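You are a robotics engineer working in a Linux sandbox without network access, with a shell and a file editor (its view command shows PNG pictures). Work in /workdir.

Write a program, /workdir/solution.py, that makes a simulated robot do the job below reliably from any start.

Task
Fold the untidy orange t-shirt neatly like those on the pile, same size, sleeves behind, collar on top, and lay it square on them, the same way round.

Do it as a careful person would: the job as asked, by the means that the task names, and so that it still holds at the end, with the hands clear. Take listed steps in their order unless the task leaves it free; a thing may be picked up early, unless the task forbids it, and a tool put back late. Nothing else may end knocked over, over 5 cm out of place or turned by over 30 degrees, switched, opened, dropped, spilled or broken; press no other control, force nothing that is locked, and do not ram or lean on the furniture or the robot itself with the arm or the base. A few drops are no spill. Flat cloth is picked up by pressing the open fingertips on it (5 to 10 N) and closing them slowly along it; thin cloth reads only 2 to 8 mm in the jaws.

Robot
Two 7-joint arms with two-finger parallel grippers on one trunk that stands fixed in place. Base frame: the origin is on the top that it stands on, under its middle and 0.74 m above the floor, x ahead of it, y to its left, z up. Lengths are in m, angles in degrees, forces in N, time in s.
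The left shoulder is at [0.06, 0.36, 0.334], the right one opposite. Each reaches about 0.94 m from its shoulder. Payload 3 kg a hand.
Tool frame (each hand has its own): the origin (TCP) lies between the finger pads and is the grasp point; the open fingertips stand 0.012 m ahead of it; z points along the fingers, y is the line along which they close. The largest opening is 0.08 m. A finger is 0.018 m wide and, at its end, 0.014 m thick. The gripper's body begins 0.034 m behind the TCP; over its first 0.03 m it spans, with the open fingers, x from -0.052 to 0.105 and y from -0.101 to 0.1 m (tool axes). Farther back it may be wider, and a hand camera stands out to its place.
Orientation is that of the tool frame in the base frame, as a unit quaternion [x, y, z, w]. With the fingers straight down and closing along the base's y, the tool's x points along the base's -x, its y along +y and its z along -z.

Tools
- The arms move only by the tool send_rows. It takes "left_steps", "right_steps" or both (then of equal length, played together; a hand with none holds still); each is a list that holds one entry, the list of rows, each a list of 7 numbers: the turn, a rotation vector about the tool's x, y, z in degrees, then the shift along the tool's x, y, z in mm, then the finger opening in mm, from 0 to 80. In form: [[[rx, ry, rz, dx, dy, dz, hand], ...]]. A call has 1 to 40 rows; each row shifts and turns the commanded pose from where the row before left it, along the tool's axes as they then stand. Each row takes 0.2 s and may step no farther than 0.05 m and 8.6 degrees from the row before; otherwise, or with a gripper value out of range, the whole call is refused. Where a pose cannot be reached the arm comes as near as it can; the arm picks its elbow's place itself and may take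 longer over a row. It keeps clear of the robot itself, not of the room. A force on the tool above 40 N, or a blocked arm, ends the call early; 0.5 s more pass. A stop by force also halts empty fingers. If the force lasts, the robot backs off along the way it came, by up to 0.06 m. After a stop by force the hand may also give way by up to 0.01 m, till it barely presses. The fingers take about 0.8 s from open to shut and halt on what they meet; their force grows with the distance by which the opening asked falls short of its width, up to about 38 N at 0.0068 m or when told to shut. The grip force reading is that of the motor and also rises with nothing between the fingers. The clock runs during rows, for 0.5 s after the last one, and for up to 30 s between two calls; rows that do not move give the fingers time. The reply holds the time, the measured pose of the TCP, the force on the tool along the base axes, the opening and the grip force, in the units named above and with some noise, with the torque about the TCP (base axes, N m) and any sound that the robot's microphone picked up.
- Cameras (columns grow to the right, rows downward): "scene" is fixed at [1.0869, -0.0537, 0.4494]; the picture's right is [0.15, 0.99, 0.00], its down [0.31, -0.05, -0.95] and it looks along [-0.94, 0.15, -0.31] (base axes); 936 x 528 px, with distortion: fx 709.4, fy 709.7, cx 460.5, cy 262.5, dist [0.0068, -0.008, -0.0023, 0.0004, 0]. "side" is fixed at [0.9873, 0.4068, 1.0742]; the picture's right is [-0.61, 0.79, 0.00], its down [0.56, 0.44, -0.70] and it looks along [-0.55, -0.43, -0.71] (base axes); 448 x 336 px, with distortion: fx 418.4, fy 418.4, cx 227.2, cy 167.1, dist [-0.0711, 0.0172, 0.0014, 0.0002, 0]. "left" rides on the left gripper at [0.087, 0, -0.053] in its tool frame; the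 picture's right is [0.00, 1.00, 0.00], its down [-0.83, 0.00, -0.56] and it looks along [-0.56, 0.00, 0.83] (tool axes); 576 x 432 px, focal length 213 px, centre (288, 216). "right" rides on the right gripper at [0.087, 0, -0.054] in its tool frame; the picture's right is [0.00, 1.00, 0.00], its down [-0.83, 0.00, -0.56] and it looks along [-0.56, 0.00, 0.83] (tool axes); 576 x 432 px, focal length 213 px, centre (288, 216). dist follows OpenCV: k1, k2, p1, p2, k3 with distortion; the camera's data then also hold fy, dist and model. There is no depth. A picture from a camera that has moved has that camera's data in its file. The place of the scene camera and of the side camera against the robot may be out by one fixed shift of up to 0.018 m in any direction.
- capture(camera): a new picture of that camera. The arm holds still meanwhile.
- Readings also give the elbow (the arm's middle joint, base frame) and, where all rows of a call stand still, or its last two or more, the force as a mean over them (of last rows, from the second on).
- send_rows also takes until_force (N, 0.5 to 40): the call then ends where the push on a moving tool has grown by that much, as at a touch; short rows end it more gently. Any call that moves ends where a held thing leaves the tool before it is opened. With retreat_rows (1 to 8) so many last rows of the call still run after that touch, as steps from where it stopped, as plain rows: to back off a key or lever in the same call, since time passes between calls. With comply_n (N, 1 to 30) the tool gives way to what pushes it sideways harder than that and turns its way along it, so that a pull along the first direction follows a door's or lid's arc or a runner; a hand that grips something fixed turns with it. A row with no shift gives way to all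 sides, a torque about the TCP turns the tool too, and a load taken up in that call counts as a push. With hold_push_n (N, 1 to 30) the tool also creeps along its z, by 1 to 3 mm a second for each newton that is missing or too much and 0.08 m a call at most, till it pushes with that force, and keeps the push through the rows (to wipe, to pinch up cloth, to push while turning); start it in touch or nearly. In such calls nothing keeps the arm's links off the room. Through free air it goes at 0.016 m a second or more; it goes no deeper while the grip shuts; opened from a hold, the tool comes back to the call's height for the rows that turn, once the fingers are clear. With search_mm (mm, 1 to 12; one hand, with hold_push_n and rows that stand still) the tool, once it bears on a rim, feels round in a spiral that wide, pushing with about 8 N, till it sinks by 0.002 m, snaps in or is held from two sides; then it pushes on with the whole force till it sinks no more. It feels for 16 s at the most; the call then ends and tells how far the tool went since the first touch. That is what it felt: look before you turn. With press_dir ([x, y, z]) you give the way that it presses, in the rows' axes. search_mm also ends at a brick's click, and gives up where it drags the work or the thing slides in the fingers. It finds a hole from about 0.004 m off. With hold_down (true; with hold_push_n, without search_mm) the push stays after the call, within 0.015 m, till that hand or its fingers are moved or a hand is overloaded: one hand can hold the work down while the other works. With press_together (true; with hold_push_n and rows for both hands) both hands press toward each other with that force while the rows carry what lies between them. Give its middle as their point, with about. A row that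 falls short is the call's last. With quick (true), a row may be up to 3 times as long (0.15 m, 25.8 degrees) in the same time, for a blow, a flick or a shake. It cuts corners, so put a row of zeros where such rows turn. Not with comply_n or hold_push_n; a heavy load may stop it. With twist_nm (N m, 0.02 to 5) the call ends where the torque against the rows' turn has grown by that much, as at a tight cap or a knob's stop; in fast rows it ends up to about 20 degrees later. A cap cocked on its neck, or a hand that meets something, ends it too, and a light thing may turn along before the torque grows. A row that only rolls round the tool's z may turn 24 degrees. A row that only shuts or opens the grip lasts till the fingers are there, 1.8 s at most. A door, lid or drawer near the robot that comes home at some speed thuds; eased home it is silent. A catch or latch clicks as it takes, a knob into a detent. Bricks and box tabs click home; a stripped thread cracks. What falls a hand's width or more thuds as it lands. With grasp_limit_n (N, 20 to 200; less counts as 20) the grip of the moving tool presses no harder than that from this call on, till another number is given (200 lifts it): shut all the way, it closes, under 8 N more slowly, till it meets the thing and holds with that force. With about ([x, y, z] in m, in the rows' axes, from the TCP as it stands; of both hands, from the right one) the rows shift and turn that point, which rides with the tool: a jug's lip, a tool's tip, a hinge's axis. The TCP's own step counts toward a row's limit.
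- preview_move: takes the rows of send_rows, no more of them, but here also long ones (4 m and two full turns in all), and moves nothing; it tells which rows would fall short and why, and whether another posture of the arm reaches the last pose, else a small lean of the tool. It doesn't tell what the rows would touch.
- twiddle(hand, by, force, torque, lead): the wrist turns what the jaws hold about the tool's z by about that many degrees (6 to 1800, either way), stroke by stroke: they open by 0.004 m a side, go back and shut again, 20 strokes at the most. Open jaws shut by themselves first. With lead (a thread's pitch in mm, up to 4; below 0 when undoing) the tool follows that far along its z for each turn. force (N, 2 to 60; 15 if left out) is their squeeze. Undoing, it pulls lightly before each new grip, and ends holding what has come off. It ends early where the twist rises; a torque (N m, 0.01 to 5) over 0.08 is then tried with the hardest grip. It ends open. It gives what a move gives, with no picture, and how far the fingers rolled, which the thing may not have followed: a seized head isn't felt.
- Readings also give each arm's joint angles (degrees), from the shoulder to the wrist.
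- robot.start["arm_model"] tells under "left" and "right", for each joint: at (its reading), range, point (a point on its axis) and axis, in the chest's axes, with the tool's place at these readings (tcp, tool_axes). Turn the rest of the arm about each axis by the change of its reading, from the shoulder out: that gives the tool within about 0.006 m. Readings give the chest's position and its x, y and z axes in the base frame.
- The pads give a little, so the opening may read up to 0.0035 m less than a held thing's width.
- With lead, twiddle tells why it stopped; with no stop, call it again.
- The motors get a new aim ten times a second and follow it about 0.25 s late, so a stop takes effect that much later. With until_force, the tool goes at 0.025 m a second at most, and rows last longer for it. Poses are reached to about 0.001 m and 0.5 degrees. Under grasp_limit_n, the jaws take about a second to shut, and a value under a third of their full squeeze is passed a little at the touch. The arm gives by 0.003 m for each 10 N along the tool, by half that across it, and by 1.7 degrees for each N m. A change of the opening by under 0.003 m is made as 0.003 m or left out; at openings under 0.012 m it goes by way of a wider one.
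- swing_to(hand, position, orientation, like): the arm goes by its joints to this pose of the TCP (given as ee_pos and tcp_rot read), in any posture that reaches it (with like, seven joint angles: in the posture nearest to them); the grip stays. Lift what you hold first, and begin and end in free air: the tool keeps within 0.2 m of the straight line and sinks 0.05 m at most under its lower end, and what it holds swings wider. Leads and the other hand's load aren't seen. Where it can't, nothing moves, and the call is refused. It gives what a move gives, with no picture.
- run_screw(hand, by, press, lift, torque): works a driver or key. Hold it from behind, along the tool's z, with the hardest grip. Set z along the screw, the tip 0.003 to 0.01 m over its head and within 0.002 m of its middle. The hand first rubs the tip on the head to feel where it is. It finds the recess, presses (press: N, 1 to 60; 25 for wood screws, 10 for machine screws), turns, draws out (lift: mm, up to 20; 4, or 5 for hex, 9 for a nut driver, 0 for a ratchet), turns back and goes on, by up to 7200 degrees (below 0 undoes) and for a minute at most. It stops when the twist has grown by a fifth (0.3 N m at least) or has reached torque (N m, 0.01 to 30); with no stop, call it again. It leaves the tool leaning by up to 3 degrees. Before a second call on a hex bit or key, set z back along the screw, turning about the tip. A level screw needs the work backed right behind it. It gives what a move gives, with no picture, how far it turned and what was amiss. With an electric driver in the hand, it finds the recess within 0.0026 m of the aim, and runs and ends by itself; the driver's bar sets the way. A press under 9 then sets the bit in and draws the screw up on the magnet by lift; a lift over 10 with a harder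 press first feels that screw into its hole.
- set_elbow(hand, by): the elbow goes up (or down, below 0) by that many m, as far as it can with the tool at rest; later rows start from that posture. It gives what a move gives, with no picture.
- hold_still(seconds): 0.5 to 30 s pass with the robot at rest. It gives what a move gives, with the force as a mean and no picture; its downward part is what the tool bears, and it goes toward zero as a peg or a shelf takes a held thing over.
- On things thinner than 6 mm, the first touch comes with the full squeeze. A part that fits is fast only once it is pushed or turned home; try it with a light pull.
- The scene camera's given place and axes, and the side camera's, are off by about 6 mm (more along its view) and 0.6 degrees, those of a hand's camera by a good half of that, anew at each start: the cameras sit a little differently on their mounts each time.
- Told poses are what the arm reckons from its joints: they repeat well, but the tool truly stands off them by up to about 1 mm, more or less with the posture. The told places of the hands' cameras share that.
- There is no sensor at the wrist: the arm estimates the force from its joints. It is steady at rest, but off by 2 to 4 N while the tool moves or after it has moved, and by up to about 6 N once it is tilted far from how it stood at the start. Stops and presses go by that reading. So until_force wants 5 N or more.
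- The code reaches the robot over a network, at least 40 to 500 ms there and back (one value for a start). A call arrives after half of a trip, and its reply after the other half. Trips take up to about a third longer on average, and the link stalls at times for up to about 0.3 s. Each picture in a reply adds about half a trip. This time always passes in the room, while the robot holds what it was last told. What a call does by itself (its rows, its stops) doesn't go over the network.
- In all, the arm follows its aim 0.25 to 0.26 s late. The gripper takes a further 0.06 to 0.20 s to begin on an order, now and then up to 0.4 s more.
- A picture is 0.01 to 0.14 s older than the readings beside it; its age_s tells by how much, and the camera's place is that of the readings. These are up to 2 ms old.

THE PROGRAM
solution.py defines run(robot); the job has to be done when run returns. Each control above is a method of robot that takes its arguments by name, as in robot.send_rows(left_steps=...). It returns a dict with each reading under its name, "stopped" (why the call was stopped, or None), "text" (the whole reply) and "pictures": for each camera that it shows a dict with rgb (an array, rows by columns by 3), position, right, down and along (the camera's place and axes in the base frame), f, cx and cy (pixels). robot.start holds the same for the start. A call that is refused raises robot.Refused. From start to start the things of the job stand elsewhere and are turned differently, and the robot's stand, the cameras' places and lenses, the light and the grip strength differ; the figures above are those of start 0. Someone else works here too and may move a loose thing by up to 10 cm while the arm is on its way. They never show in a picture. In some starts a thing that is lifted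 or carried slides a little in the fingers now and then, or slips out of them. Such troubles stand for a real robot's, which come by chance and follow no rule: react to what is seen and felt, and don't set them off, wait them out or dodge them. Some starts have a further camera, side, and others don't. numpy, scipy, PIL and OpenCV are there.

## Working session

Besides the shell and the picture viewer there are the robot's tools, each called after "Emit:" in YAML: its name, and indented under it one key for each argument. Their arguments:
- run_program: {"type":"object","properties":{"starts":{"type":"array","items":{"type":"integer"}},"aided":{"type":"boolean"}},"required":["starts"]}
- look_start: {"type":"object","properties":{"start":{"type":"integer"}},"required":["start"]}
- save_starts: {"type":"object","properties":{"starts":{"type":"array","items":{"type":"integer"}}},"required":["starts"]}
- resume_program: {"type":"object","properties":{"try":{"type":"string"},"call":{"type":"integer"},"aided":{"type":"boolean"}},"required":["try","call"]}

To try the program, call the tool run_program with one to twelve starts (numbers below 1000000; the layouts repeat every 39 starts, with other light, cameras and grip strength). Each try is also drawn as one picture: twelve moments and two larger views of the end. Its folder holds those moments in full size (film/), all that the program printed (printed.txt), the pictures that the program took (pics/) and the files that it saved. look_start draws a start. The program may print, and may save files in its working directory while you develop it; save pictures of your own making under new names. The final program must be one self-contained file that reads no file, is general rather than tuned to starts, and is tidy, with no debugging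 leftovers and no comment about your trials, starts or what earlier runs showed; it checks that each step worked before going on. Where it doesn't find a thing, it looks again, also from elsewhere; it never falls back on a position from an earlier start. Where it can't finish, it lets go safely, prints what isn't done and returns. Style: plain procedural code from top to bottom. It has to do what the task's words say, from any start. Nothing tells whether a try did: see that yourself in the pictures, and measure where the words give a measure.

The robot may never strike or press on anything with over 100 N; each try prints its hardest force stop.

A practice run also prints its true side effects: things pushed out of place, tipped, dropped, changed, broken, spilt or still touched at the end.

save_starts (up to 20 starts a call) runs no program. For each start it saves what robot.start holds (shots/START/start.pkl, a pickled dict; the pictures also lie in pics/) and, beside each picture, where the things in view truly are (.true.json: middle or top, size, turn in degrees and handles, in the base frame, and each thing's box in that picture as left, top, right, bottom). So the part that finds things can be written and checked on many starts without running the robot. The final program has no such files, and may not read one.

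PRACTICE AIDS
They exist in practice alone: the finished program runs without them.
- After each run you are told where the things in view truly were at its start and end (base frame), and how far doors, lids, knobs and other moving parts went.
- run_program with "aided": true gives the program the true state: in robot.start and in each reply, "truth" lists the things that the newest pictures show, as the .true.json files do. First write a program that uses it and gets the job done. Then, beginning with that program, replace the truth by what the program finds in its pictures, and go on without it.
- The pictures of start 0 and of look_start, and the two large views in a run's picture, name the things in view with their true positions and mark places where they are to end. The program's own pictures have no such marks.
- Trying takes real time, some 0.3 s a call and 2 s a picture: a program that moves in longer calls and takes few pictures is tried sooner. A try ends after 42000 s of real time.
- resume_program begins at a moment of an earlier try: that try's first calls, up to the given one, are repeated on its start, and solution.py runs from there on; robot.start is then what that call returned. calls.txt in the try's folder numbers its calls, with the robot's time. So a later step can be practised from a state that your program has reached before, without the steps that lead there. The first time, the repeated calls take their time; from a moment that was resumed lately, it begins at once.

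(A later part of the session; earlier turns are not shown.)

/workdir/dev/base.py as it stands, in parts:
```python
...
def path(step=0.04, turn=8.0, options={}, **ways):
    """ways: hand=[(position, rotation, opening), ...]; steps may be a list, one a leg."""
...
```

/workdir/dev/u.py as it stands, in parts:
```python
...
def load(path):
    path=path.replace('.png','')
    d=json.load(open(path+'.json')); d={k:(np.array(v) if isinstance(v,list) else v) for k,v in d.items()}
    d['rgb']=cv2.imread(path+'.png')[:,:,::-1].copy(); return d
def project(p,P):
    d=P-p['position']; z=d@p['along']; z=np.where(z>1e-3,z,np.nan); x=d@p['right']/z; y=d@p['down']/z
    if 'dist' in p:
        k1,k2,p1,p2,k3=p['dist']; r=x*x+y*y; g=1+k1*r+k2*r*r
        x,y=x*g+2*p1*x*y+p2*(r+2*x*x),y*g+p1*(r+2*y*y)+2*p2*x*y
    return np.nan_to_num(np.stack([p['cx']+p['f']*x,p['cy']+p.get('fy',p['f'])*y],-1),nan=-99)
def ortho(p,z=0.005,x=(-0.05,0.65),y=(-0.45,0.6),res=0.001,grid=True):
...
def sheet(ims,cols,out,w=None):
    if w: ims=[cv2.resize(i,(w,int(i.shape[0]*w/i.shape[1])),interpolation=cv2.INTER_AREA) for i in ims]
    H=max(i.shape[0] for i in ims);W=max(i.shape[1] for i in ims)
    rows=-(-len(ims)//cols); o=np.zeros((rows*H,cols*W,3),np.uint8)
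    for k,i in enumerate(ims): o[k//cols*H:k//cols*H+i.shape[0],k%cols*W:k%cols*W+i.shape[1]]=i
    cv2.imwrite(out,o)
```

Emit:
run_program:
  starts: [0,1,4,10,11,12,14,15,17,22,28,34]
  aided: true

```text
start 0: the program crashed; ended at 48 s after 26 calls; force stops 0; side effects: none; picture: runs/007_start0/film.png
truly, at the start (base frame, m): orange t-shirt middle [0.304, -0.005, 0.006], its own corners (two of the hem, then the upper outer ends) [[0.279, -0.062, 0.013], [0.243, 0.258, 0.013], [0.282, -0.024, 0.017], [0.384, -0.023, 0.021]], the middle of its top edge [0.242, -0.182, 0.002], 60% lying open; folded orange t-shirt middle [0.323, 0.432, 0.052], turned 90.0 degrees; folded orange t-shirt middle [0.31, 0.433, 0.031], turned 91.0 degrees; folded orange t-shirt middle [0.319, 0.43, 0.01], turned 89.0 degrees
truly, at the end (base frame, m): orange t-shirt middle [0.339, -0.002, 0.004], its own corners (two of the hem, then the upper outer ends) [[0.123, -0.164, 0.006], [0.114, 0.149, 0.01], [0.469, 0.187, 0.004], [0.462, -0.154, 0.024]], the middle of its top edge [0.534, 0.005, 0.002], 90% lying open; folded orange t-shirt middle [0.323, 0.432, 0.052], turned 90.0 degrees; folded orange t-shirt middle [0.31, 0.433, 0.031], turned 91.0 degrees; folded orange t-shirt middle [0.319, 0.43, 0.01], turned 89.0 degrees; folding chart middle [-0.11, 0.1, 0.098], turned 90.0 degrees
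Traceback (most recent call last):
  File "solution.py", line 279, in run
    play(tracks)
    ~~~~^^^^^^^^
  File "solution.py", line 47, in play
    reply = note(S["robot"].send_rows(**steps, **options))
                 ~~~~~~~~~~~~~~~~~~~~^^^^^^^^^^^^^^^^^^^^
Refused: row 1 steps farther than a row can; nothing moved

start 1: the program crashed; ended at 44 s after 26 calls; force stops 0; side effects: none; picture: runs/007_start1/film.png
truly, at the start (base frame, m): orange t-shirt middle [0.314, -0.012, 0.006], its own corners (two of the hem, then the upper outer ends) [[0.293, -0.071, 0.013], [0.231, 0.245, 0.013], [0.293, -0.032, 0.017], [0.395, -0.023, 0.021]], the middle of its top edge [0.266, -0.193, 0.002], 60% lying open; folded orange t-shirt middle [0.323, 0.432, 0.052], turned 90.0 degrees; folded orange t-shirt middle [0.31, 0.433, 0.031], turned 91.0 degrees; folded orange t-shirt middle [0.319, 0.43, 0.01], turned 89.0 degrees
truly, at the end (base frame, m): orange t-shirt middle [0.338, -0.001, 0.004], its own corners (two of the hem, then the upper outer ends) [[0.119, -0.163, 0.003], [0.107, 0.151, 0.007], [0.448, 0.173, 0.026], [0.462, -0.179, 0.023]], the middle of its top edge [0.536, 0.004, 0.001], 93% lying open; folding chart middle [-0.11, 0.1, 0.098], turned 90.0 degrees; folded orange t-shirt middle [0.323, 0.432, 0.052], turned 90.0 degrees; folded orange t-shirt middle [0.319, 0.43, 0.01], turned 89.0 degrees; folded orange t-shirt middle [0.31, 0.433, 0.031], turned 91.0 degrees
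Traceback (most recent call last):
  File "solution.py", line 279, in run
    play(tracks)
    ~~~~^^^^^^^^
  File "solution.py", line 47, in play
    reply = note(S["robot"].send_rows(**steps, **options))
                 ~~~~~~~~~~~~~~~~~~~~^^^^^^^^^^^^^^^^^^^^
Refused: row 1 steps farther than a row can; nothing moved

start 4: the program crashed; ended at 44 s after 26 calls; force stops 0; side effects: none; picture: runs/007_start4/film.png
truly, at the start (base frame, m): orange t-shirt middle [0.321, -0.04, 0.006], its own corners (two of the hem, then the upper outer ends) [[0.3, -0.099, 0.013], [0.237, 0.217, 0.013], [0.3, -0.061, 0.017], [0.402, -0.051, 0.021]], the middle of its top edge [0.274, -0.222, 0.002], 60% lying open; folded orange t-shirt middle [0.323, 0.432, 0.052], turned 90.0 degrees; folded orange t-shirt middle [0.31, 0.433, 0.031], turned 91.0 degrees; folded orange t-shirt middle [0.319, 0.43, 0.01], turned 89.0 degrees
truly, at the end (base frame, m): orange t-shirt middle [0.345, -0.005, 0.004], its own corners (two of the hem, then the upper outer ends) [[0.121, -0.161, 0.004], [0.121, 0.152, 0.015], [0.481, 0.171, 0.004], [0.467, -0.157, 0.023]], the middle of its top edge [0.541, -0.003, 0.0], 90% lying open; folding chart middle [-0.11, 0.1, 0.098], turned 90.0 degrees; folded orange t-shirt middle [0.323, 0.432, 0.052], turned 90.0 degrees; folded orange t-shirt middle [0.31, 0.433, 0.031], turned 91.0 degrees; folded orange t-shirt middle [0.319, 0.43, 0.01], turned 89.0 degrees
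Traceback (most recent call last):
  File "solution.py", line 279, in run
    play(tracks)
    ~~~~^^^^^^^^
  File "solution.py", line 47, in play
    reply = note(S["robot"].send_rows(**steps, **options))
                 ~~~~~~~~~~~~~~~~~~~~^^^^^^^^^^^^^^^^^^^^
Refused: row 1 steps farther than a row can; nothing moved

start 10: the program ran to its end; ended at 31 s after 15 calls; force stops 0; side effects: none; picture: runs/007_start10/film.png
truly, at the start (base frame, m): orange t-shirt middle [0.331, -0.025, 0.006], its own corners (two of the hem, then the upper outer ends) [[0.305, -0.082, 0.013], [0.272, 0.238, 0.013], [0.309, -0.043, 0.017], [0.411, -0.043, 0.021]], the middle of its top edge [0.268, -0.201, 0.002], 60% lying open; folded orange t-shirt middle [0.323, 0.432, 0.052], turned 90.0 degrees; folded orange t-shirt middle [0.31, 0.433, 0.031], turned 91.0 degrees; folded orange t-shirt middle [0.319, 0.43, 0.01], turned 89.0 degrees
truly, at the end (base frame, m): orange t-shirt middle [0.348, 0.119, 0.012], its own corners (two of the hem, then the upper outer ends) [[0.389, 0.169, 0.017], [0.119, 0.124, 0.008], [0.393, 0.145, 0.005], [0.398, 0.048, 0.011]], the middle of its top edge [0.289, 0.17, 0.002], 36% lying open; folding chart middle [-0.11, 0.1, 0.098], turned 90.0 degrees; folded orange t-shirt middle [0.31, 0.433, 0.031], turned 91.0 degrees; folded orange t-shirt middle [0.319, 0.43, 0.01], turned 89.0 degrees; folded orange t-shirt middle [0.323, 0.432, 0.052], turned 90.0 degrees

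start 11: the program crashed; ended at 40 s after 27 calls; force stops 0; side effects: none; picture: runs/007_start11/film.png
truly, at the start (base frame, m): orange t-shirt middle [0.312, -0.024, 0.006], its own corners (two of the hem, then the upper outer ends) [[0.28, -0.078, 0.013], [0.28, 0.244, 0.013], [0.288, -0.04, 0.017], [0.39, -0.051, 0.021]], the middle of its top edge [0.23, -0.193, 0.002], 60% lying open; folded orange t-shirt middle [0.323, 0.432, 0.052], turned 90.0 degrees; folded orange t-shirt middle [0.31, 0.433, 0.031], turned 91.0 degrees; folded orange t-shirt middle [0.319, 0.43, 0.01], turned 89.0 degrees
truly, at the end (base frame, m): orange t-shirt middle [0.334, 0.001, 0.003], its own corners (two of the hem, then the upper outer ends) [[0.119, -0.163, 0.003], [0.102, 0.147, 0.012], [0.451, 0.198, 0.002], [0.463, -0.174, 0.024]], the middle of its top edge [0.531, 0.011, 0.002], 93% lying open; folded orange t-shirt middle [0.323, 0.432, 0.052], turned 90.0 degrees; folded orange t-shirt middle [0.31, 0.433, 0.031], turned 91.0 degrees; folded orange t-shirt middle [0.319, 0.43, 0.01], turned 89.0 degrees; folding chart middle [-0.11, 0.1, 0.098], turned 90.0 degrees
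Traceback (most recent call last):
  File "solution.py", line 279, in run
    play(tracks)
    ~~~~^^^^^^^^
  File "solution.py", line 47, in play
    reply = note(S["robot"].send_rows(**steps, **options))
                 ~~~~~~~~~~~~~~~~~~~~^^^^^^^^^^^^^^^^^^^^
Refused: row 1 steps farther than a row can; nothing moved

start 12: the program crashed; ended at 51 s after 26 calls; force stops 1, the hardest at 50 N; side effects: none; picture: runs/007_start12/film.png
truly, at the start (base frame, m): orange t-shirt middle [0.293, -0.032, 0.006], its own corners (two of the hem, then the upper outer ends) [[0.268, -0.089, 0.013], [0.231, 0.231, 0.013], [0.271, -0.051, 0.017], [0.374, -0.049, 0.021]], the middle of its top edge [0.232, -0.209, 0.002], 61% lying open; folded orange t-shirt middle [0.323, 0.432, 0.052], turned 90.0 degrees; folded orange t-shirt middle [0.31, 0.433, 0.031], turned 91.0 degrees; folded orange t-shirt middle [0.319, 0.43, 0.01], turned 89.0 degrees
truly, at the end (base frame, m): orange t-shirt middle [0.343, -0.007, 0.004], its own corners (two of the hem, then the upper outer ends) [[0.123, -0.163, 0.007], [0.114, 0.156, 0.006], [0.487, 0.141, 0.001], [0.463, -0.164, 0.023]], the middle of its top edge [0.54, -0.007, 0.001], 93% lying open; folded orange t-shirt middle [0.323, 0.432, 0.052], turned 90.0 degrees; folded orange t-shirt middle [0.319, 0.43, 0.01], turned 89.0 degrees; folded orange t-shirt middle [0.31, 0.433, 0.031], turned 91.0 degrees; folding chart middle [-0.11, 0.1, 0.098], turned 90.0 degrees
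Traceback (most recent call last):
  File "solution.py", line 279, in run
    play(tracks)
    ~~~~^^^^^^^^
  File "solution.py", line 47, in play
    reply = note(S["robot"].send_rows(**steps, **options))
                 ~~~~~~~~~~~~~~~~~~~~^^^^^^^^^^^^^^^^^^^^
Refused: row 1 steps farther than a row can; nothing moved

start 14: the program ran to its end; ended at 30 s after 15 calls; force stops 0; side effects: none; picture: runs/007_start14/film.png
truly, at the start (base frame, m): orange t-shirt middle [0.312, -0.024, 0.006], its own corners (two of the hem, then the upper outer ends) [[0.279, -0.076, 0.013], [0.291, 0.245, 0.013], [0.288, -0.039, 0.017], [0.389, -0.053, 0.021]], the middle of its top edge [0.225, -0.189, 0.002], 60% lying open; folded orange t-shirt middle [0.323, 0.432, 0.052], turned 90.0 degrees; folded orange t-shirt middle [0.31, 0.433, 0.031], turned 91.0 degrees; folded orange t-shirt middle [0.319, 0.43, 0.01], turned 89.0 degrees
truly, at the end (base frame, m): orange t-shirt middle [0.401, 0.133, 0.003], its own corners (two of the hem, then the upper outer ends) [[0.395, 0.139, 0.015], [0.118, 0.131, 0.008], [0.468, 0.194, 0.005], [0.549, -0.024, -0.075]], the middle of its top edge [0.544, 0.223, -0.015], 47% lying open; folding chart middle [-0.11, 0.1, 0.098], turned 90.0 degrees; folded orange t-shirt middle [0.31, 0.433, 0.031], turned 91.0 degrees; folded orange t-shirt middle [0.319, 0.43, 0.01], turned 89.0 degrees; folded orange t-shirt middle [0.323, 0.432, 0.052], turned 90.0 degrees

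start 15: the program ran to its end; ended at 27 s after 15 calls; force stops 0; side effects: none; picture: runs/007_start15/film.png
truly, at the start (base frame, m): orange t-shirt middle [0.281, -0.043, 0.006], its own corners (two of the hem, then the upper outer ends) [[0.267, -0.103, 0.013], [0.174, 0.205, 0.013], [0.263, -0.065, 0.017], [0.363, -0.046, 0.021]], the middle of its top edge [0.252, -0.228, 0.002], 60% lying open; folded orange t-shirt middle [0.323, 0.432, 0.052], turned 90.0 degrees; folded orange t-shirt middle [0.31, 0.433, 0.031], turned 91.0 degrees; folded orange t-shirt middle [0.319, 0.43, 0.01], turned 89.0 degrees
truly, at the end (base frame, m): orange t-shirt middle [0.404, 0.127, 0.004], its own corners (two of the hem, then the upper outer ends) [[0.4, 0.193, 0.005], [0.124, 0.136, 0.008], [0.487, 0.14, 0.004], [0.535, 0.018, -0.091]], the middle of its top edge [0.54, 0.245, -0.014], 40% lying open; folding chart middle [-0.11, 0.1, 0.098], turned 90.0 degrees; folded orange t-shirt middle [0.31, 0.433, 0.031], turned 91.0 degrees; folded orange t-shirt middle [0.319, 0.43, 0.01], turned 89.0 degrees; folded orange t-shirt middle [0.323, 0.432, 0.052], turned 90.0 degrees

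start 17: the program crashed; ended at 36 s after 26 calls; force stops 1, the hardest at 81 N; side effects: none; picture: runs/007_start17/film.png
truly, at the start (base frame, m): orange t-shirt middle [0.252, -0.033, 0.006], its own corners (two of the hem, then the upper outer ends) [[0.235, -0.093, 0.013], [0.155, 0.219, 0.013], [0.233, -0.054, 0.017], [0.334, -0.039, 0.021]], the middle of its top edge [0.215, -0.217, 0.002], 60% lying open; folded orange t-shirt middle [0.323, 0.432, 0.052], turned 90.0 degrees; folded orange t-shirt middle [0.31, 0.433, 0.031], turned 91.0 degrees; folded orange t-shirt middle [0.319, 0.43, 0.01], turned 89.0 degrees
truly, at the end (base frame, m): orange t-shirt middle [0.334, -0.001, 0.005], its own corners (two of the hem, then the upper outer ends) [[0.119, -0.162, 0.003], [0.108, 0.154, 0.009], [0.386, 0.119, 0.001], [0.471, -0.167, 0.019]], the middle of its top edge [0.534, 0.012, 0.002], 89% lying open; folded orange t-shirt middle [0.323, 0.432, 0.052], turned 90.0 degrees; folded orange t-shirt middle [0.31, 0.433, 0.031], turned 91.0 degrees; folded orange t-shirt middle [0.319, 0.43, 0.01], turned 89.0 degrees; folding chart middle [-0.11, 0.1, 0.098], turned 90.0 degrees
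Traceback (most recent call last):
  File "solution.py", line 279, in run
    play(tracks)
    ~~~~^^^^^^^^
  File "solution.py", line 47, in play
    reply = note(S["robot"].send_rows(**steps, **options))
                 ~~~~~~~~~~~~~~~~~~~~^^^^^^^^^^^^^^^^^^^^
Refused: row 1 steps farther than a row can; nothing moved

start 22: the program crashed; ended at 55 s after 27 calls; force stops 0; side effects: none; picture: runs/007_start22/film.png
truly, at the start (base frame, m): orange t-shirt middle [0.275, -0.073, 0.006], its own corners (two of the hem, then the upper outer ends) [[0.265, -0.134, 0.013], [0.148, 0.166, 0.013], [0.258, -0.096, 0.017], [0.357, -0.069, 0.021]], the middle of its top edge [0.261, -0.26, 0.002], 60% lying open; folded orange t-shirt middle [0.323, 0.382, 0.052], turned 90.0 degrees; folded orange t-shirt middle [0.31, 0.383, 0.031], turned 91.0 degrees; folded orange t-shirt middle [0.319, 0.38, 0.01], turned 89.0 degrees
truly, at the end (base frame, m): orange t-shirt middle [0.338, 0.001, 0.003], its own corners (two of the hem, then the upper outer ends) [[0.119, -0.161, 0.003], [0.12, 0.154, 0.005], [0.445, 0.236, 0.009], [0.476, -0.174, 0.014]], the middle of its top edge [0.538, 0.004, 0.001], 96% lying open; folded orange t-shirt middle [0.323, 0.382, 0.052], turned 90.0 degrees; folded orange t-shirt middle [0.31, 0.383, 0.031], turned 91.0 degrees; folded orange t-shirt middle [0.319, 0.38, 0.01], turned 89.0 degrees; folding chart middle [-0.11, 0.05, 0.098], turned 90.0 degrees
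Traceback (most recent call last):
  File "solution.py", line 279, in run
    play(tracks)
    ~~~~^^^^^^^^
  File "solution.py", line 47, in play
    reply = note(S["robot"].send_rows(**steps, **options))
                 ~~~~~~~~~~~~~~~~~~~~^^^^^^^^^^^^^^^^^^^^
Refused: row 1 steps farther than a row can; nothing moved

start 28: the program crashed; ended at 44 s after 26 calls; force stops 0; side effects: none; picture: runs/007_start28/film.png
truly, at the start (base frame, m): orange t-shirt middle [0.249, -0.083, 0.006], its own corners (two of the hem, then the upper outer ends) [[0.215, -0.134, 0.013], [0.235, 0.187, 0.013], [0.224, -0.097, 0.017], [0.326, -0.114, 0.021]], the middle of its top edge [0.158, -0.246, 0.002], 60% lying open
truly, at the end (base frame, m): orange t-shirt middle [0.34, -0.002, 0.004], its own corners (two of the hem, then the upper outer ends) [[0.119, -0.163, 0.005], [0.11, 0.151, 0.013], [0.472, 0.166, 0.001], [0.462, -0.155, 0.025]], the middle of its top edge [0.538, 0.004, 0.001], 92% lying open; folded orange t-shirt middle [0.323, 0.382, 0.052], turned 90.0 degrees; folded orange t-shirt middle [0.319, 0.38, 0.01], turned 89.0 degrees; folded orange t-shirt middle [0.31, 0.383, 0.031], turned 91.0 degrees; folding chart middle [-0.11, 0.05, 0.098], turned 90.0 degrees
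Traceback (most recent call last):
  File "solution.py", line 279, in run
    play(tracks)
    ~~~~^^^^^^^^
  File "solution.py", line 47, in play
    reply = note(S["robot"].send_rows(**steps, **options))
                 ~~~~~~~~~~~~~~~~~~~~^^^^^^^^^^^^^^^^^^^^
Refused: row 1 steps farther than a row can; nothing moved

start 34: the program ran to its end; ended at 27 s after 15 calls; force stops 0; side effects: none; picture: runs/007_start34/film.png
truly, at the start (base frame, m): orange t-shirt middle [0.28, -0.05, 0.006], its own corners (two of the hem, then the upper outer ends) [[0.253, -0.105, 0.013], [0.228, 0.215, 0.013], [0.257, -0.067, 0.017], [0.36, -0.07, 0.021]], the middle of its top edge [0.212, -0.224, 0.002], 60% lying open; folded orange t-shirt middle [0.323, 0.432, 0.052], turned 90.0 degrees; folded orange t-shirt middle [0.31, 0.433, 0.031], turned 91.0 degrees; folded orange t-shirt middle [0.319, 0.43, 0.01], turned 89.0 degrees
truly, at the end (base frame, m): orange t-shirt middle [0.317, -0.002, 0.006], its own corners (two of the hem, then the upper outer ends) [[0.114, -0.159, 0.003], [0.111, 0.149, 0.011], [0.374, 0.138, 0.001], [0.383, -0.191, 0.001]], the middle of its top edge [0.515, 0.012, 0.002], 83% lying open; folding chart middle [-0.11, 0.1, 0.098], turned 90.0 degrees; folded orange t-shirt middle [0.31, 0.433, 0.031], turned 91.0 degrees; folded orange t-shirt middle [0.319, 0.43, 0.01], turned 89.0 degrees; folded orange t-shirt middle [0.323, 0.432, 0.052], turned 90.0 degrees
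```

```bash
cd /workdir; R=$(ls runs | tail -1 | cut -c1-3); mkdir -p keep; for d in runs/${R}_*; do mkdir -p keep/$(basename $d); cp -r $d/pics keep/$(basename $d)/; echo $d $(grep -E "^strip|^packet" $d/log.txt | cut -c1-90); grep "^stopped\|out of reach" $d/log.txt | cut -c1-160; grep "real=" $d/log.txt | tail -1; done; du -sh keep
```

```text
runs/007_start0
    text: ['left hand out of reach, approached as far as the arm can: row 1 (row 1: joint 1 at its end (1 is at the shoulder); short by 0.042 m and 0.0 degrees)
    text: ['left hand out of reach, approached as far as the arm can: row 6 (row 6: the arm would meet the other arm; short by 0.031 m and 2.0 degrees)', 'right
    text: ['right hand out of reach, approached as far as the arm can: row 10 (row 10: the arm would meet the other arm; short by 0.012 m and 0.0 degrees)']
shut t=47.5 real=816 
runs/007_start1
    text: ['left hand out of reach, approached as far as the arm can: row 1 (row 1: joint 1 at its end (1 is at the shoulder); short by 0.042 m and 0.0 degrees)
    text: ['left hand out of reach, approached as far as the arm can: row 6 (row 6: the arm would meet the other arm; short by 0.031 m and 2.0 degrees)', 'right
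    text: ["right hand out of reach, approached as far as the arm can: row 13 (row 13: the arm would meet the robot's body; short by 0.02 m and 1.0 degrees)"]
shut t=43.7 real=798 
runs/007_start10
stopped: stopped in row 3 (right hand): the held thing left the tool; the commanded pose is now the measured one
    text: ['left hand out of reach, approached as far as the arm can: row 1 (row 1: joint 1 at its end (1 is at the shoulder); short by 0.042 m and 0.0 degrees)
look t=29.5 real=803 
runs/007_start11
    text: ['left hand out of reach, approached as far as the arm can: row 1 (row 1: joint 1, 4 at its end (1 is at the shoulder); short by 0.043 m and 0.0 degre
stopped: stopped in row 6 (left hand): the arm was blocked (arm near the other arm); the commanded pose is now the measured one
    text: ['left hand out of reach, approached as far as the arm can: row 6 (row 6: the arm would meet the other arm; short by 0.03 m and 2.0 degrees)', 'right 
    text: ["right hand out of reach, approached as far as the arm can: row 13 (row 13: the arm would meet the robot's body; short by 0.032 m and 1.0 degrees)", 
shut t=39.8 real=709 
runs/007_start12
    text: ["right hand out of reach, approached as far as the arm can: row 1 (row 1: the arm would meet the robot's body; short by 0.036 m and 0.0 degrees)"]
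stopped: stopped in row 4 (left hand): the force on the tool passed its limit at 50 N (the readings are from after the stop); the commanded pose is now the meas
    text: ['left hand out of reach, approached as far as the arm can: row 2 (row 2: joint 1 at its end (1 is at the shoulder); short by 0.028 m and 0.0 degrees)
    text: ['right hand out of reach, approached as far as the arm can: row 2 (row 2: joint 4 at its end (1 is at the shoulder); short by 0.032 m and 1.0 degrees
shut t=49.2 real=866 
runs/007_start14
    text: ['left hand out of reach, approached as far as the arm can: row 1 (row 1: joint 1 at its end (1 is at the shoulder); short by 0.036 m and 0.0 degrees)
look t=29.4 real=719 
runs/007_start15
    text: ['left hand out of reach, approached as far as the arm can: row 1 (row 1: joint 1 at its end (1 is at the shoulder); short by 0.042 m and 0.0 degrees)
look t=26.1 real=663 
runs/007_start17
    text: ["right hand out of reach, approached as far as the arm can: row 1 (row 1: the arm would meet the robot's body; short by 0.035 m and 0.0 degrees)"]
stopped: stopped in row 4 (left hand): the force on the tool passed its limit at 81 N (the readings are from after the stop); the commanded pose is now the meas
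    text: ['left hand out of reach, approached as far as the arm can: row 2 (row 2: joint 1 at its end (1 is at the shoulder); short by 0.025 m and 0.0 degrees)
    text: ['right hand out of reach, approached as far as the arm can: row 2 (row 2: joint 4 at its end (1 is at the shoulder); short by 0.031 m and 1.0 degrees
shut t=35.9 real=767 
runs/007_start22
    text: ['left hand out of reach, approached as far as the arm can: row 1 (row 1: joint 1, 4 at its end (1 is at the shoulder); short by 0.043 m and 0.0 degre
stopped: stopped in row 6 (left hand): the arm was blocked (arm near the other arm); the commanded pose is now the measured one
    text: ['left hand out of reach, approached as far as the arm can: row 6 (row 6: the arm would meet the other arm; short by 0.032 m and 2.0 degrees)', 'right
    text: ["right hand out of reach, approached as far as the arm can: row 14 (row 14: the arm would meet the robot's body; short by 0.043 m and 1.0 degrees)", 
shut t=53.4 real=886 
runs/007_start28
    text: ['left hand out of reach, approached as far as the arm can: row 1 (row 1: joint 1 at its end (1 is at the shoulder); short by 0.042 m and 0.0 degrees)
    text: ['left hand out of reach, approached as far as the arm can: row 6 (row 6: the arm would meet the other arm; short by 0.021 m and 1.0 degrees)', 'right
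    text: ["right hand out of reach, approached as far as the arm can: row 14 (row 14: the arm would meet the robot's body; short by 0.043 m and 1.0 degrees)"]
shut t=43.6 real=763 
runs/007_start34
    text: ['left hand out of reach, approached as far as the arm can: row 1 (row 1: joint 1 at its end (1 is at the shoulder); short by 0.042 m and 0.0 degrees)
look t=26.6 real=674 
runs/007_start4
    text: ['left hand out of reach, approached as far as the arm can: row 1 (row 1: joint 1 at its end (1 is at the shoulder); short by 0.042 m and 0.0 degrees)
    text: ['right hand out of reach, approached as far as the arm can: row 5 (row 5: the arm would meet the other arm; short by 0.022 m and 1.0 degrees)']
    text: ["right hand out of reach, approached as far as the arm can: row 14 (row 14: the arm would meet the robot's body; short by 0.032 m and 1.0 degrees)"]
shut t=43.2 real=720 
73M	keep
```

```bash
cd /workdir; for k in 17 10 14; do echo == $k; grep -v "truth\|stops so far: ., the hardest at .. N'\]$" runs/007_start$k/log.txt | cut -c1-150 | head -$([ $k = 17 ] && echo 22 || echo 11); done; for k in 0 1 4 11 12 15 22 28 34; do echo $k $(grep -A2 -m1 "^down" runs/007_start$k/log.txt | sed 's/.*F \[/F[/' | tr '\n' ' ' | cut -c1-190); echo "  " $(grep -A2 -m1 "^shut" runs/007_start$k/log.txt | sed 's/.*F \[/F[/;s/\[[^[]*$//' | tr '\n' ' '); done
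python3 - <<'EOF'
import sys;sys.path.insert(0,'dev')
from u import *
ims=[]
for k in (0,1,4,11,12,17,22,28):
    fs=[f for f in sorted(glob.glob(f'runs/007_start{k}/pics/*_left.png'))[1:] if load(f)['position'][2]>0.35]
    for f in (fs[0],fs[-1]):
        im=ortho(load(f),0.005,(0.28,0.6),(-0.3,0.3),0.0015,grid=False); cv2.putText(im,str(k),(5,20),0,0.6,(0,255,0),2); ims.append(im)
sheet(ims,4,'v/a.png')
EOF
```

```text
== 17
17 (3, (0, 0.005), 'top', 0.012, (0.012, 30, 0.002, 0), (0.02, 50, 0.003, -10))
down t=4.8 real=39 
    right [0.2572, -0.0719, 0.0166] err [-0.2 -0.1  2.1] 0.1 F [0.6, -0.8, 8.7] w 0.0216 0.1 [45, 19, 2, 160, -33, 1, -24]
    left [0.1634, 0.2063, 0.0168] err [ 0.1 -0.4 -0. ] 0.3 F [-0.2, 2.6, 0.1] w 0.04 0.0 [32, 16, 23, 165, -28, 39, 10]
shut t=10.6 real=262 
    right [0.2572, -0.0714, 0.0166] err [-0.2  0.4  2.1] 0.3 F [-0.4, -0.3, 9.3] w 0.0036 5.7 [46, 19, 2, 160, -33, 1, -24]
    left [0.1634, 0.2062, 0.0169] err [ 0.1 -0.5  0.1] 0.2 F [-0.2, 2.4, 0.1] w 0.0028 40.9 [32, 16, 23, 165, -28, 39, 10]
hang t=15.6 real=406 
    left [0.5705, 0.1464, 0.5014] err [ 0.5 -0.6  1.4] 0.2 F [-1.2, 1.8, -3.9] w 0.0028 41.0 [24, -1, -1, 95, 0, 86, -67]
    right [0.5707, -0.1472, 0.5003] err [ 0.7 -0.2  0.3] 0.2 F [0.2, 1.2, -0.9] w 0.0017 40.9 [10, -1, 13, 95, 0, 86, -68]
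laid t=22.7 real=605 
    left [0.1453, 0.1466, 0.0245] err [ 0.3 -0.4  0.5] 0.3 F [-0.4, 2.2, -1.7] w 0.0258 0.1 [34, 10, 29, 174, 5, 12, -32]
    right [0.1451, -0.1471, 0.0249] err [ 0.1 -0.1  0.9] 0.3 F [0.7, 0.9, 1.2] w 0.0258 0.1 [21, 12, 36, 174, -10, 12, -22]
look t=27.0 real=709 
    left [0.163, 0.1465, 0.059] err [-307.   146.5 -271. ] 89.7 F [-2.9, 1.7, -3.2] w 0.0258 0.1 [162, 22, -84, 170, 58, 37, -70]
    text: ["right hand out of reach, approached as far as the arm can: row 1 (row 1: the arm would meet the robot's body; short by 0.035 m and 0.0 deg
stopped: stopped in row 4 (left hand): the force on the tool passed its limit at 81 N (the readings are from after the stop); the commanded pose is no
wiped t=29.7 real=735 stopped in row 4 (left hand): the force on the tool passed its limit at 81 N (the readings are from after the stop); the command
    left [0.1788, 0.1367, 0.0168] err [0. 0. 0.] 0.0 F [-0.6, 1.0, 2.4] w 0.0 31.5 [113, 18, -35, 166, 74, 17, -100]
    right [0.2008, -0.1394, 0.048] err [0. 0. 0.] 0.0 F [0.9, 0.6, -0.3] w 0.0 31.5 [-10, 9, 58, 171, -18, 18, -24]
    text: ['stops so far: 1, the hardest at 81 N', 'stopped in row 4 (left hand): the force on the tool passed its limit at 81 N (the readings are fro
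look t=32.1 real=752 
== 10
10 (3, (40, 0.003), 'top', 0.018, (0.012, 30, 0.001, -5), (0.015, 40, 0.003, -10))
down t=4.8 real=32 
    right [0.3309, -0.0639, 0.0169] err [0.6 0.4 2.4] 0.3 F [-1.1, -0.7, 7.5] w 0.0218 0.0 [37, 22, 6, 152, -21, 6, -32]
    left [0.2783, 0.2251, 0.0158] err [-0.1  0.5  0.3] 0.3 F [-2.6, -0.5, 2.8] w 0.0399 0.2 [63, 15, -31, 170, -30, 6, -21]
shut t=11.2 real=313 
    right [0.3308, -0.0638, 0.0167] err [0.5 0.5 2.2] 0.4 F [-1.9, 2.0, 9.3] w 0.0003 2.5 [37, 22, 6, 152, -21, 6, -32]
    left [0.2782, 0.2252, 0.0159] err [-0.2  0.6  0.4] 0.3 F [-2.6, -0.5, 2.9] w 0.0031 21.7 [63, 15, -31, 170, -30, 6, -21]
stopped: stopped in row 3 (right hand): the held thing left the tool; the commanded pose is now the measured one
hang t=13.3 real=391 stopped in row 3 (right hand): the held thing left the tool; the commanded pose is now the measured one
    left [0.2972, 0.2278, 0.0572] err [0. 0. 0.] 0.0 F [-2.1, 0.2, -2.0] w 0.0031 22.0 [63, 2, -35, 171, -34, 18, -23]
    right [0.3493, -0.0623, 0.0562] err [0. 0. 0.] 0.0 F [1.1, 1.1, -0.7] w 0.0 0.0 [29, 15, 13, 152, -16, 13, -38]
== 14
14 (1, (40, 0.005), 'mid', 0.012, (0.012, 30, 0.002, 0), (0.025, 60, 0.003, -8))
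down t=5.2 real=40 
    right [0.3065, -0.0617, 0.0166] err [-0.   0.3  2.1] 0.3 F [0.6, -2.4, 4.8] w 0.0216 0.0 [42, 21, 4, 155, -18, 4, -24]
    left [0.295, 0.2308, 0.0151] err [-0.5 -0.   0.1] 0.3 F [-0.3, 0.5, 0.2] w 0.04 0.0 [60, 16, -29, 172, -17, -2, -43]
shut t=11.4 real=275 
    right [0.3062, -0.0613, 0.0166] err [-0.3  0.7  2.1] 0.3 F [1.1, -2.0, 4.7] w 0.0013 1.9 [43, 21, 3, 155, -18, 5, -24]
    left [0.2949, 0.2308, 0.0152] err [-0.6 -0.   0.2] 0.3 F [-0.4, 0.4, 0.3] w 0.0031 35.9 [60, 16, -29, 172, -17, -2, -43]
hang t=16.5 real=421 
    left [0.7007, 0.1461, 0.3996] err [ 0.7 -0.4 -0.4] 0.0 F [-0.8, 0.2, -1.5] w 0.0031 36.0 [57, 31, -54, 78, 25, 83, -85]
    right [0.6998, -0.1464, 0.3999] err [-0.2  0.1 -0.1] 0.1 F [0.5, -0.6, -3.1] w 0.0005 0.0 [16, 22, 3, 79, -1, 79, -71]
laid t=23.8 real=616 
0 down t=4.6 real=42 F[1.6, -1.3, 8.1] w 0.0217 0.1 [40, 22, 7, 152, -24, 6, -26] F[-0.8, 0.9, 1.6] w 0.04 0.0 [18, 14, 15, 166, -54, 31, 4]
   shut t=10.7 real=290 F[1.7, 1.2, 6.7] w 0.0038 5.1 F[-0.9, 0.4, 1.7] w 0.0029 38.4
1 down t=4.6 real=39 F[-0.8, -1.2, 5.6] w 0.0218 0.0 [36, 22, 8, 152, -25, 7, -32] F[0.7, -0.1, -1.4] w 0.04 0.1 [21, 14, 16, 166, -46, 32, 4]
   shut t=10.7 real=273 F[0.2, 0.8, 8.2] w 0.004 4.9 F[0.8, -0.4, -1.3] w 0.0029 36.6
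4 down t=4.6 real=33 F[-0.2, 0.2, 13.1] w 0.0218 0.2 [33, 21, 7, 154, -29, 5, -33] F[3.0, -1.5, 1.5] w 0.0402 0.1 [12, 14, 22, 166, -52, 24, 8]
   shut t=6.7 real=116 F[1.4, 2.8, 8.3] w 0.0023 20.7 F[3.1, -1.7, 1.5] w 0.0031 21.1
11 down t=4.8 real=35 F[1.2, -1.3, 6.7] w 0.0217 0.1 [41, 21, 5, 155, -18, 5, -27] F[1.1, -1.8, 1.4] w 0.04 0.1 [67, 16, -35, 171, -28, 3, -29]
   shut t=6.2 real=102 F[0.0, 1.1, 7.6] w 0.0019 34.9 F[1.0, -2.0, 1.3] w 0.0027 34.2
12 down t=4.7 real=38 F[-0.9, -1.1, 10.8] w 0.0221 0.1 [29, 21, 12, 155, -44, 6, -12] F[-0.1, -0.6, -1.5] w 0.0401 0.0 [22, 13, 17, 166, -50, 29, 5]
   shut t=11.7 real=292 F[-0.6, -0.6, 9.3] w 0.0058 4.6 F[0.0, -0.9, -1.3] w 0.0031 23.1
15 down t=4.8 real=39 F[-1.7, 0.2, 8.4] w 0.0216 0.1 [41, 20, 3, 158, -29, 2, -34] F[0.4, 0.8, 2.8] w 0.04 0.1 [32, 16, 21, 163, -27, 39, 8]
   shut t=7.1 real=134 F[-1.7, 0.2, 8.0] w 0.0 22.4 F[0.4, 0.6, 2.9] w 0.003 28.9
22 down t=4.9 real=39 F[-1.1, -0.6, 8.7] w 0.0216 0.1 [43, 18, -2, 162, -26, -1, -43] F[0.7, -1.0, 1.2] w 0.04 0.0 [42, 14, 18, 166, -18, 27, 10]
   shut t=11.5 real=305 F[-1.2, 0.4, 7.2] w 0.0038 4.5 F[0.6, -1.2, 1.3] w 0.003 35.7
28 down t=5.4 real=35 F[-2.0, 1.1, 9.2] w 0.022 0.0 [54, 17, -10, 168, -31, -6, -11] F[-1.5, 1.6, -0.2] w 0.04 0.0 [74, 14, -26, 170, -24, 6, -21]
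   shut t=11.4 real=260 F[-2.3, 1.1, 8.6] w 0.0032 7.4 F[-1.6, 1.5, -0.1] w 0.0029 26.9
34 down t=4.5 real=34 F[-1.4, -0.2, 9.6] w 0.0216 0.0 [14, 22, 23, 155, -64, 9, 5] F[2.5, -0.7, -0.6] w 0.04 0.0 [24, 13, 16, 166, -50, 25, 4]
   shut t=10.2 real=247 F[-0.5, -0.4, 11.7] w 0.0039 5.1 F[2.6, -1.0, -0.5] w 0.0028 43.4Traceback (most recent call last):
  File "<stdin>", line 6, in <module>
IndexError: list index out of range
```

View /workdir/v/a.png

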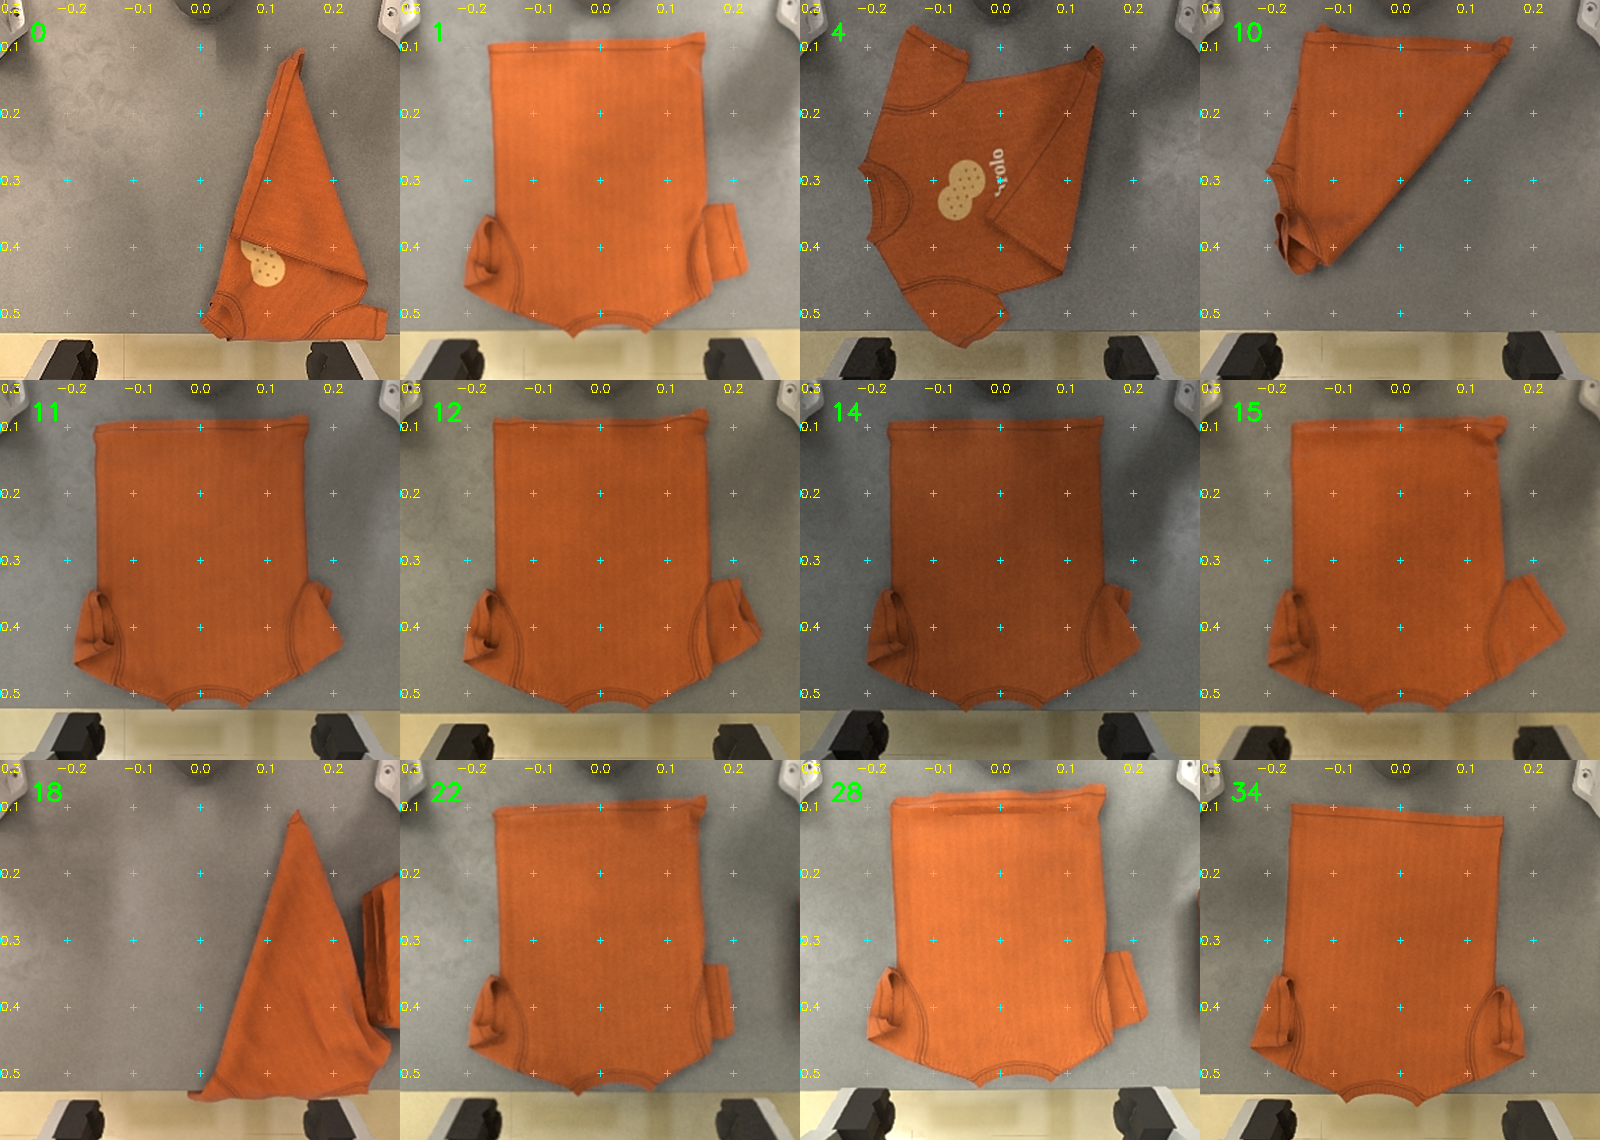

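```bash
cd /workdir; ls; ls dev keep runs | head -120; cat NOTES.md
```

```text
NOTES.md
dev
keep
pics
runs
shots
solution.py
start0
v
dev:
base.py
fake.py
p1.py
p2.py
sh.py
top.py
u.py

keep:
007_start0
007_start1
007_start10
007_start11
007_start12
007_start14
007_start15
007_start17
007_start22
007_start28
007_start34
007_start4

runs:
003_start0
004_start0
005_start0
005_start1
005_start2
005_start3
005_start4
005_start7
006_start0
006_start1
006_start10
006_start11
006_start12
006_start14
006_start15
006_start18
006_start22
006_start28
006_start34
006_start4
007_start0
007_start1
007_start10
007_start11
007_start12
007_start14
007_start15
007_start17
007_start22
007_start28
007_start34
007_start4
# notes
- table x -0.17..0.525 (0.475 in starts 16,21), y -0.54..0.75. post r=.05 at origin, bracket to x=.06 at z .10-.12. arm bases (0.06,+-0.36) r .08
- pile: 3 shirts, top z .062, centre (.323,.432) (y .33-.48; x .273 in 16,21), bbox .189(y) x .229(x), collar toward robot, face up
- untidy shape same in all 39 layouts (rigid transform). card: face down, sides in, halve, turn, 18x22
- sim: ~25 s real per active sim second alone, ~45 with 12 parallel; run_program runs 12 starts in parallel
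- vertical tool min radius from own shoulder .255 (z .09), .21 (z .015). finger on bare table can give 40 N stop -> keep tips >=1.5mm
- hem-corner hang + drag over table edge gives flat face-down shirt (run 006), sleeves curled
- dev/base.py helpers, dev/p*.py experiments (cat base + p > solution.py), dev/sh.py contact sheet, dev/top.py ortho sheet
```

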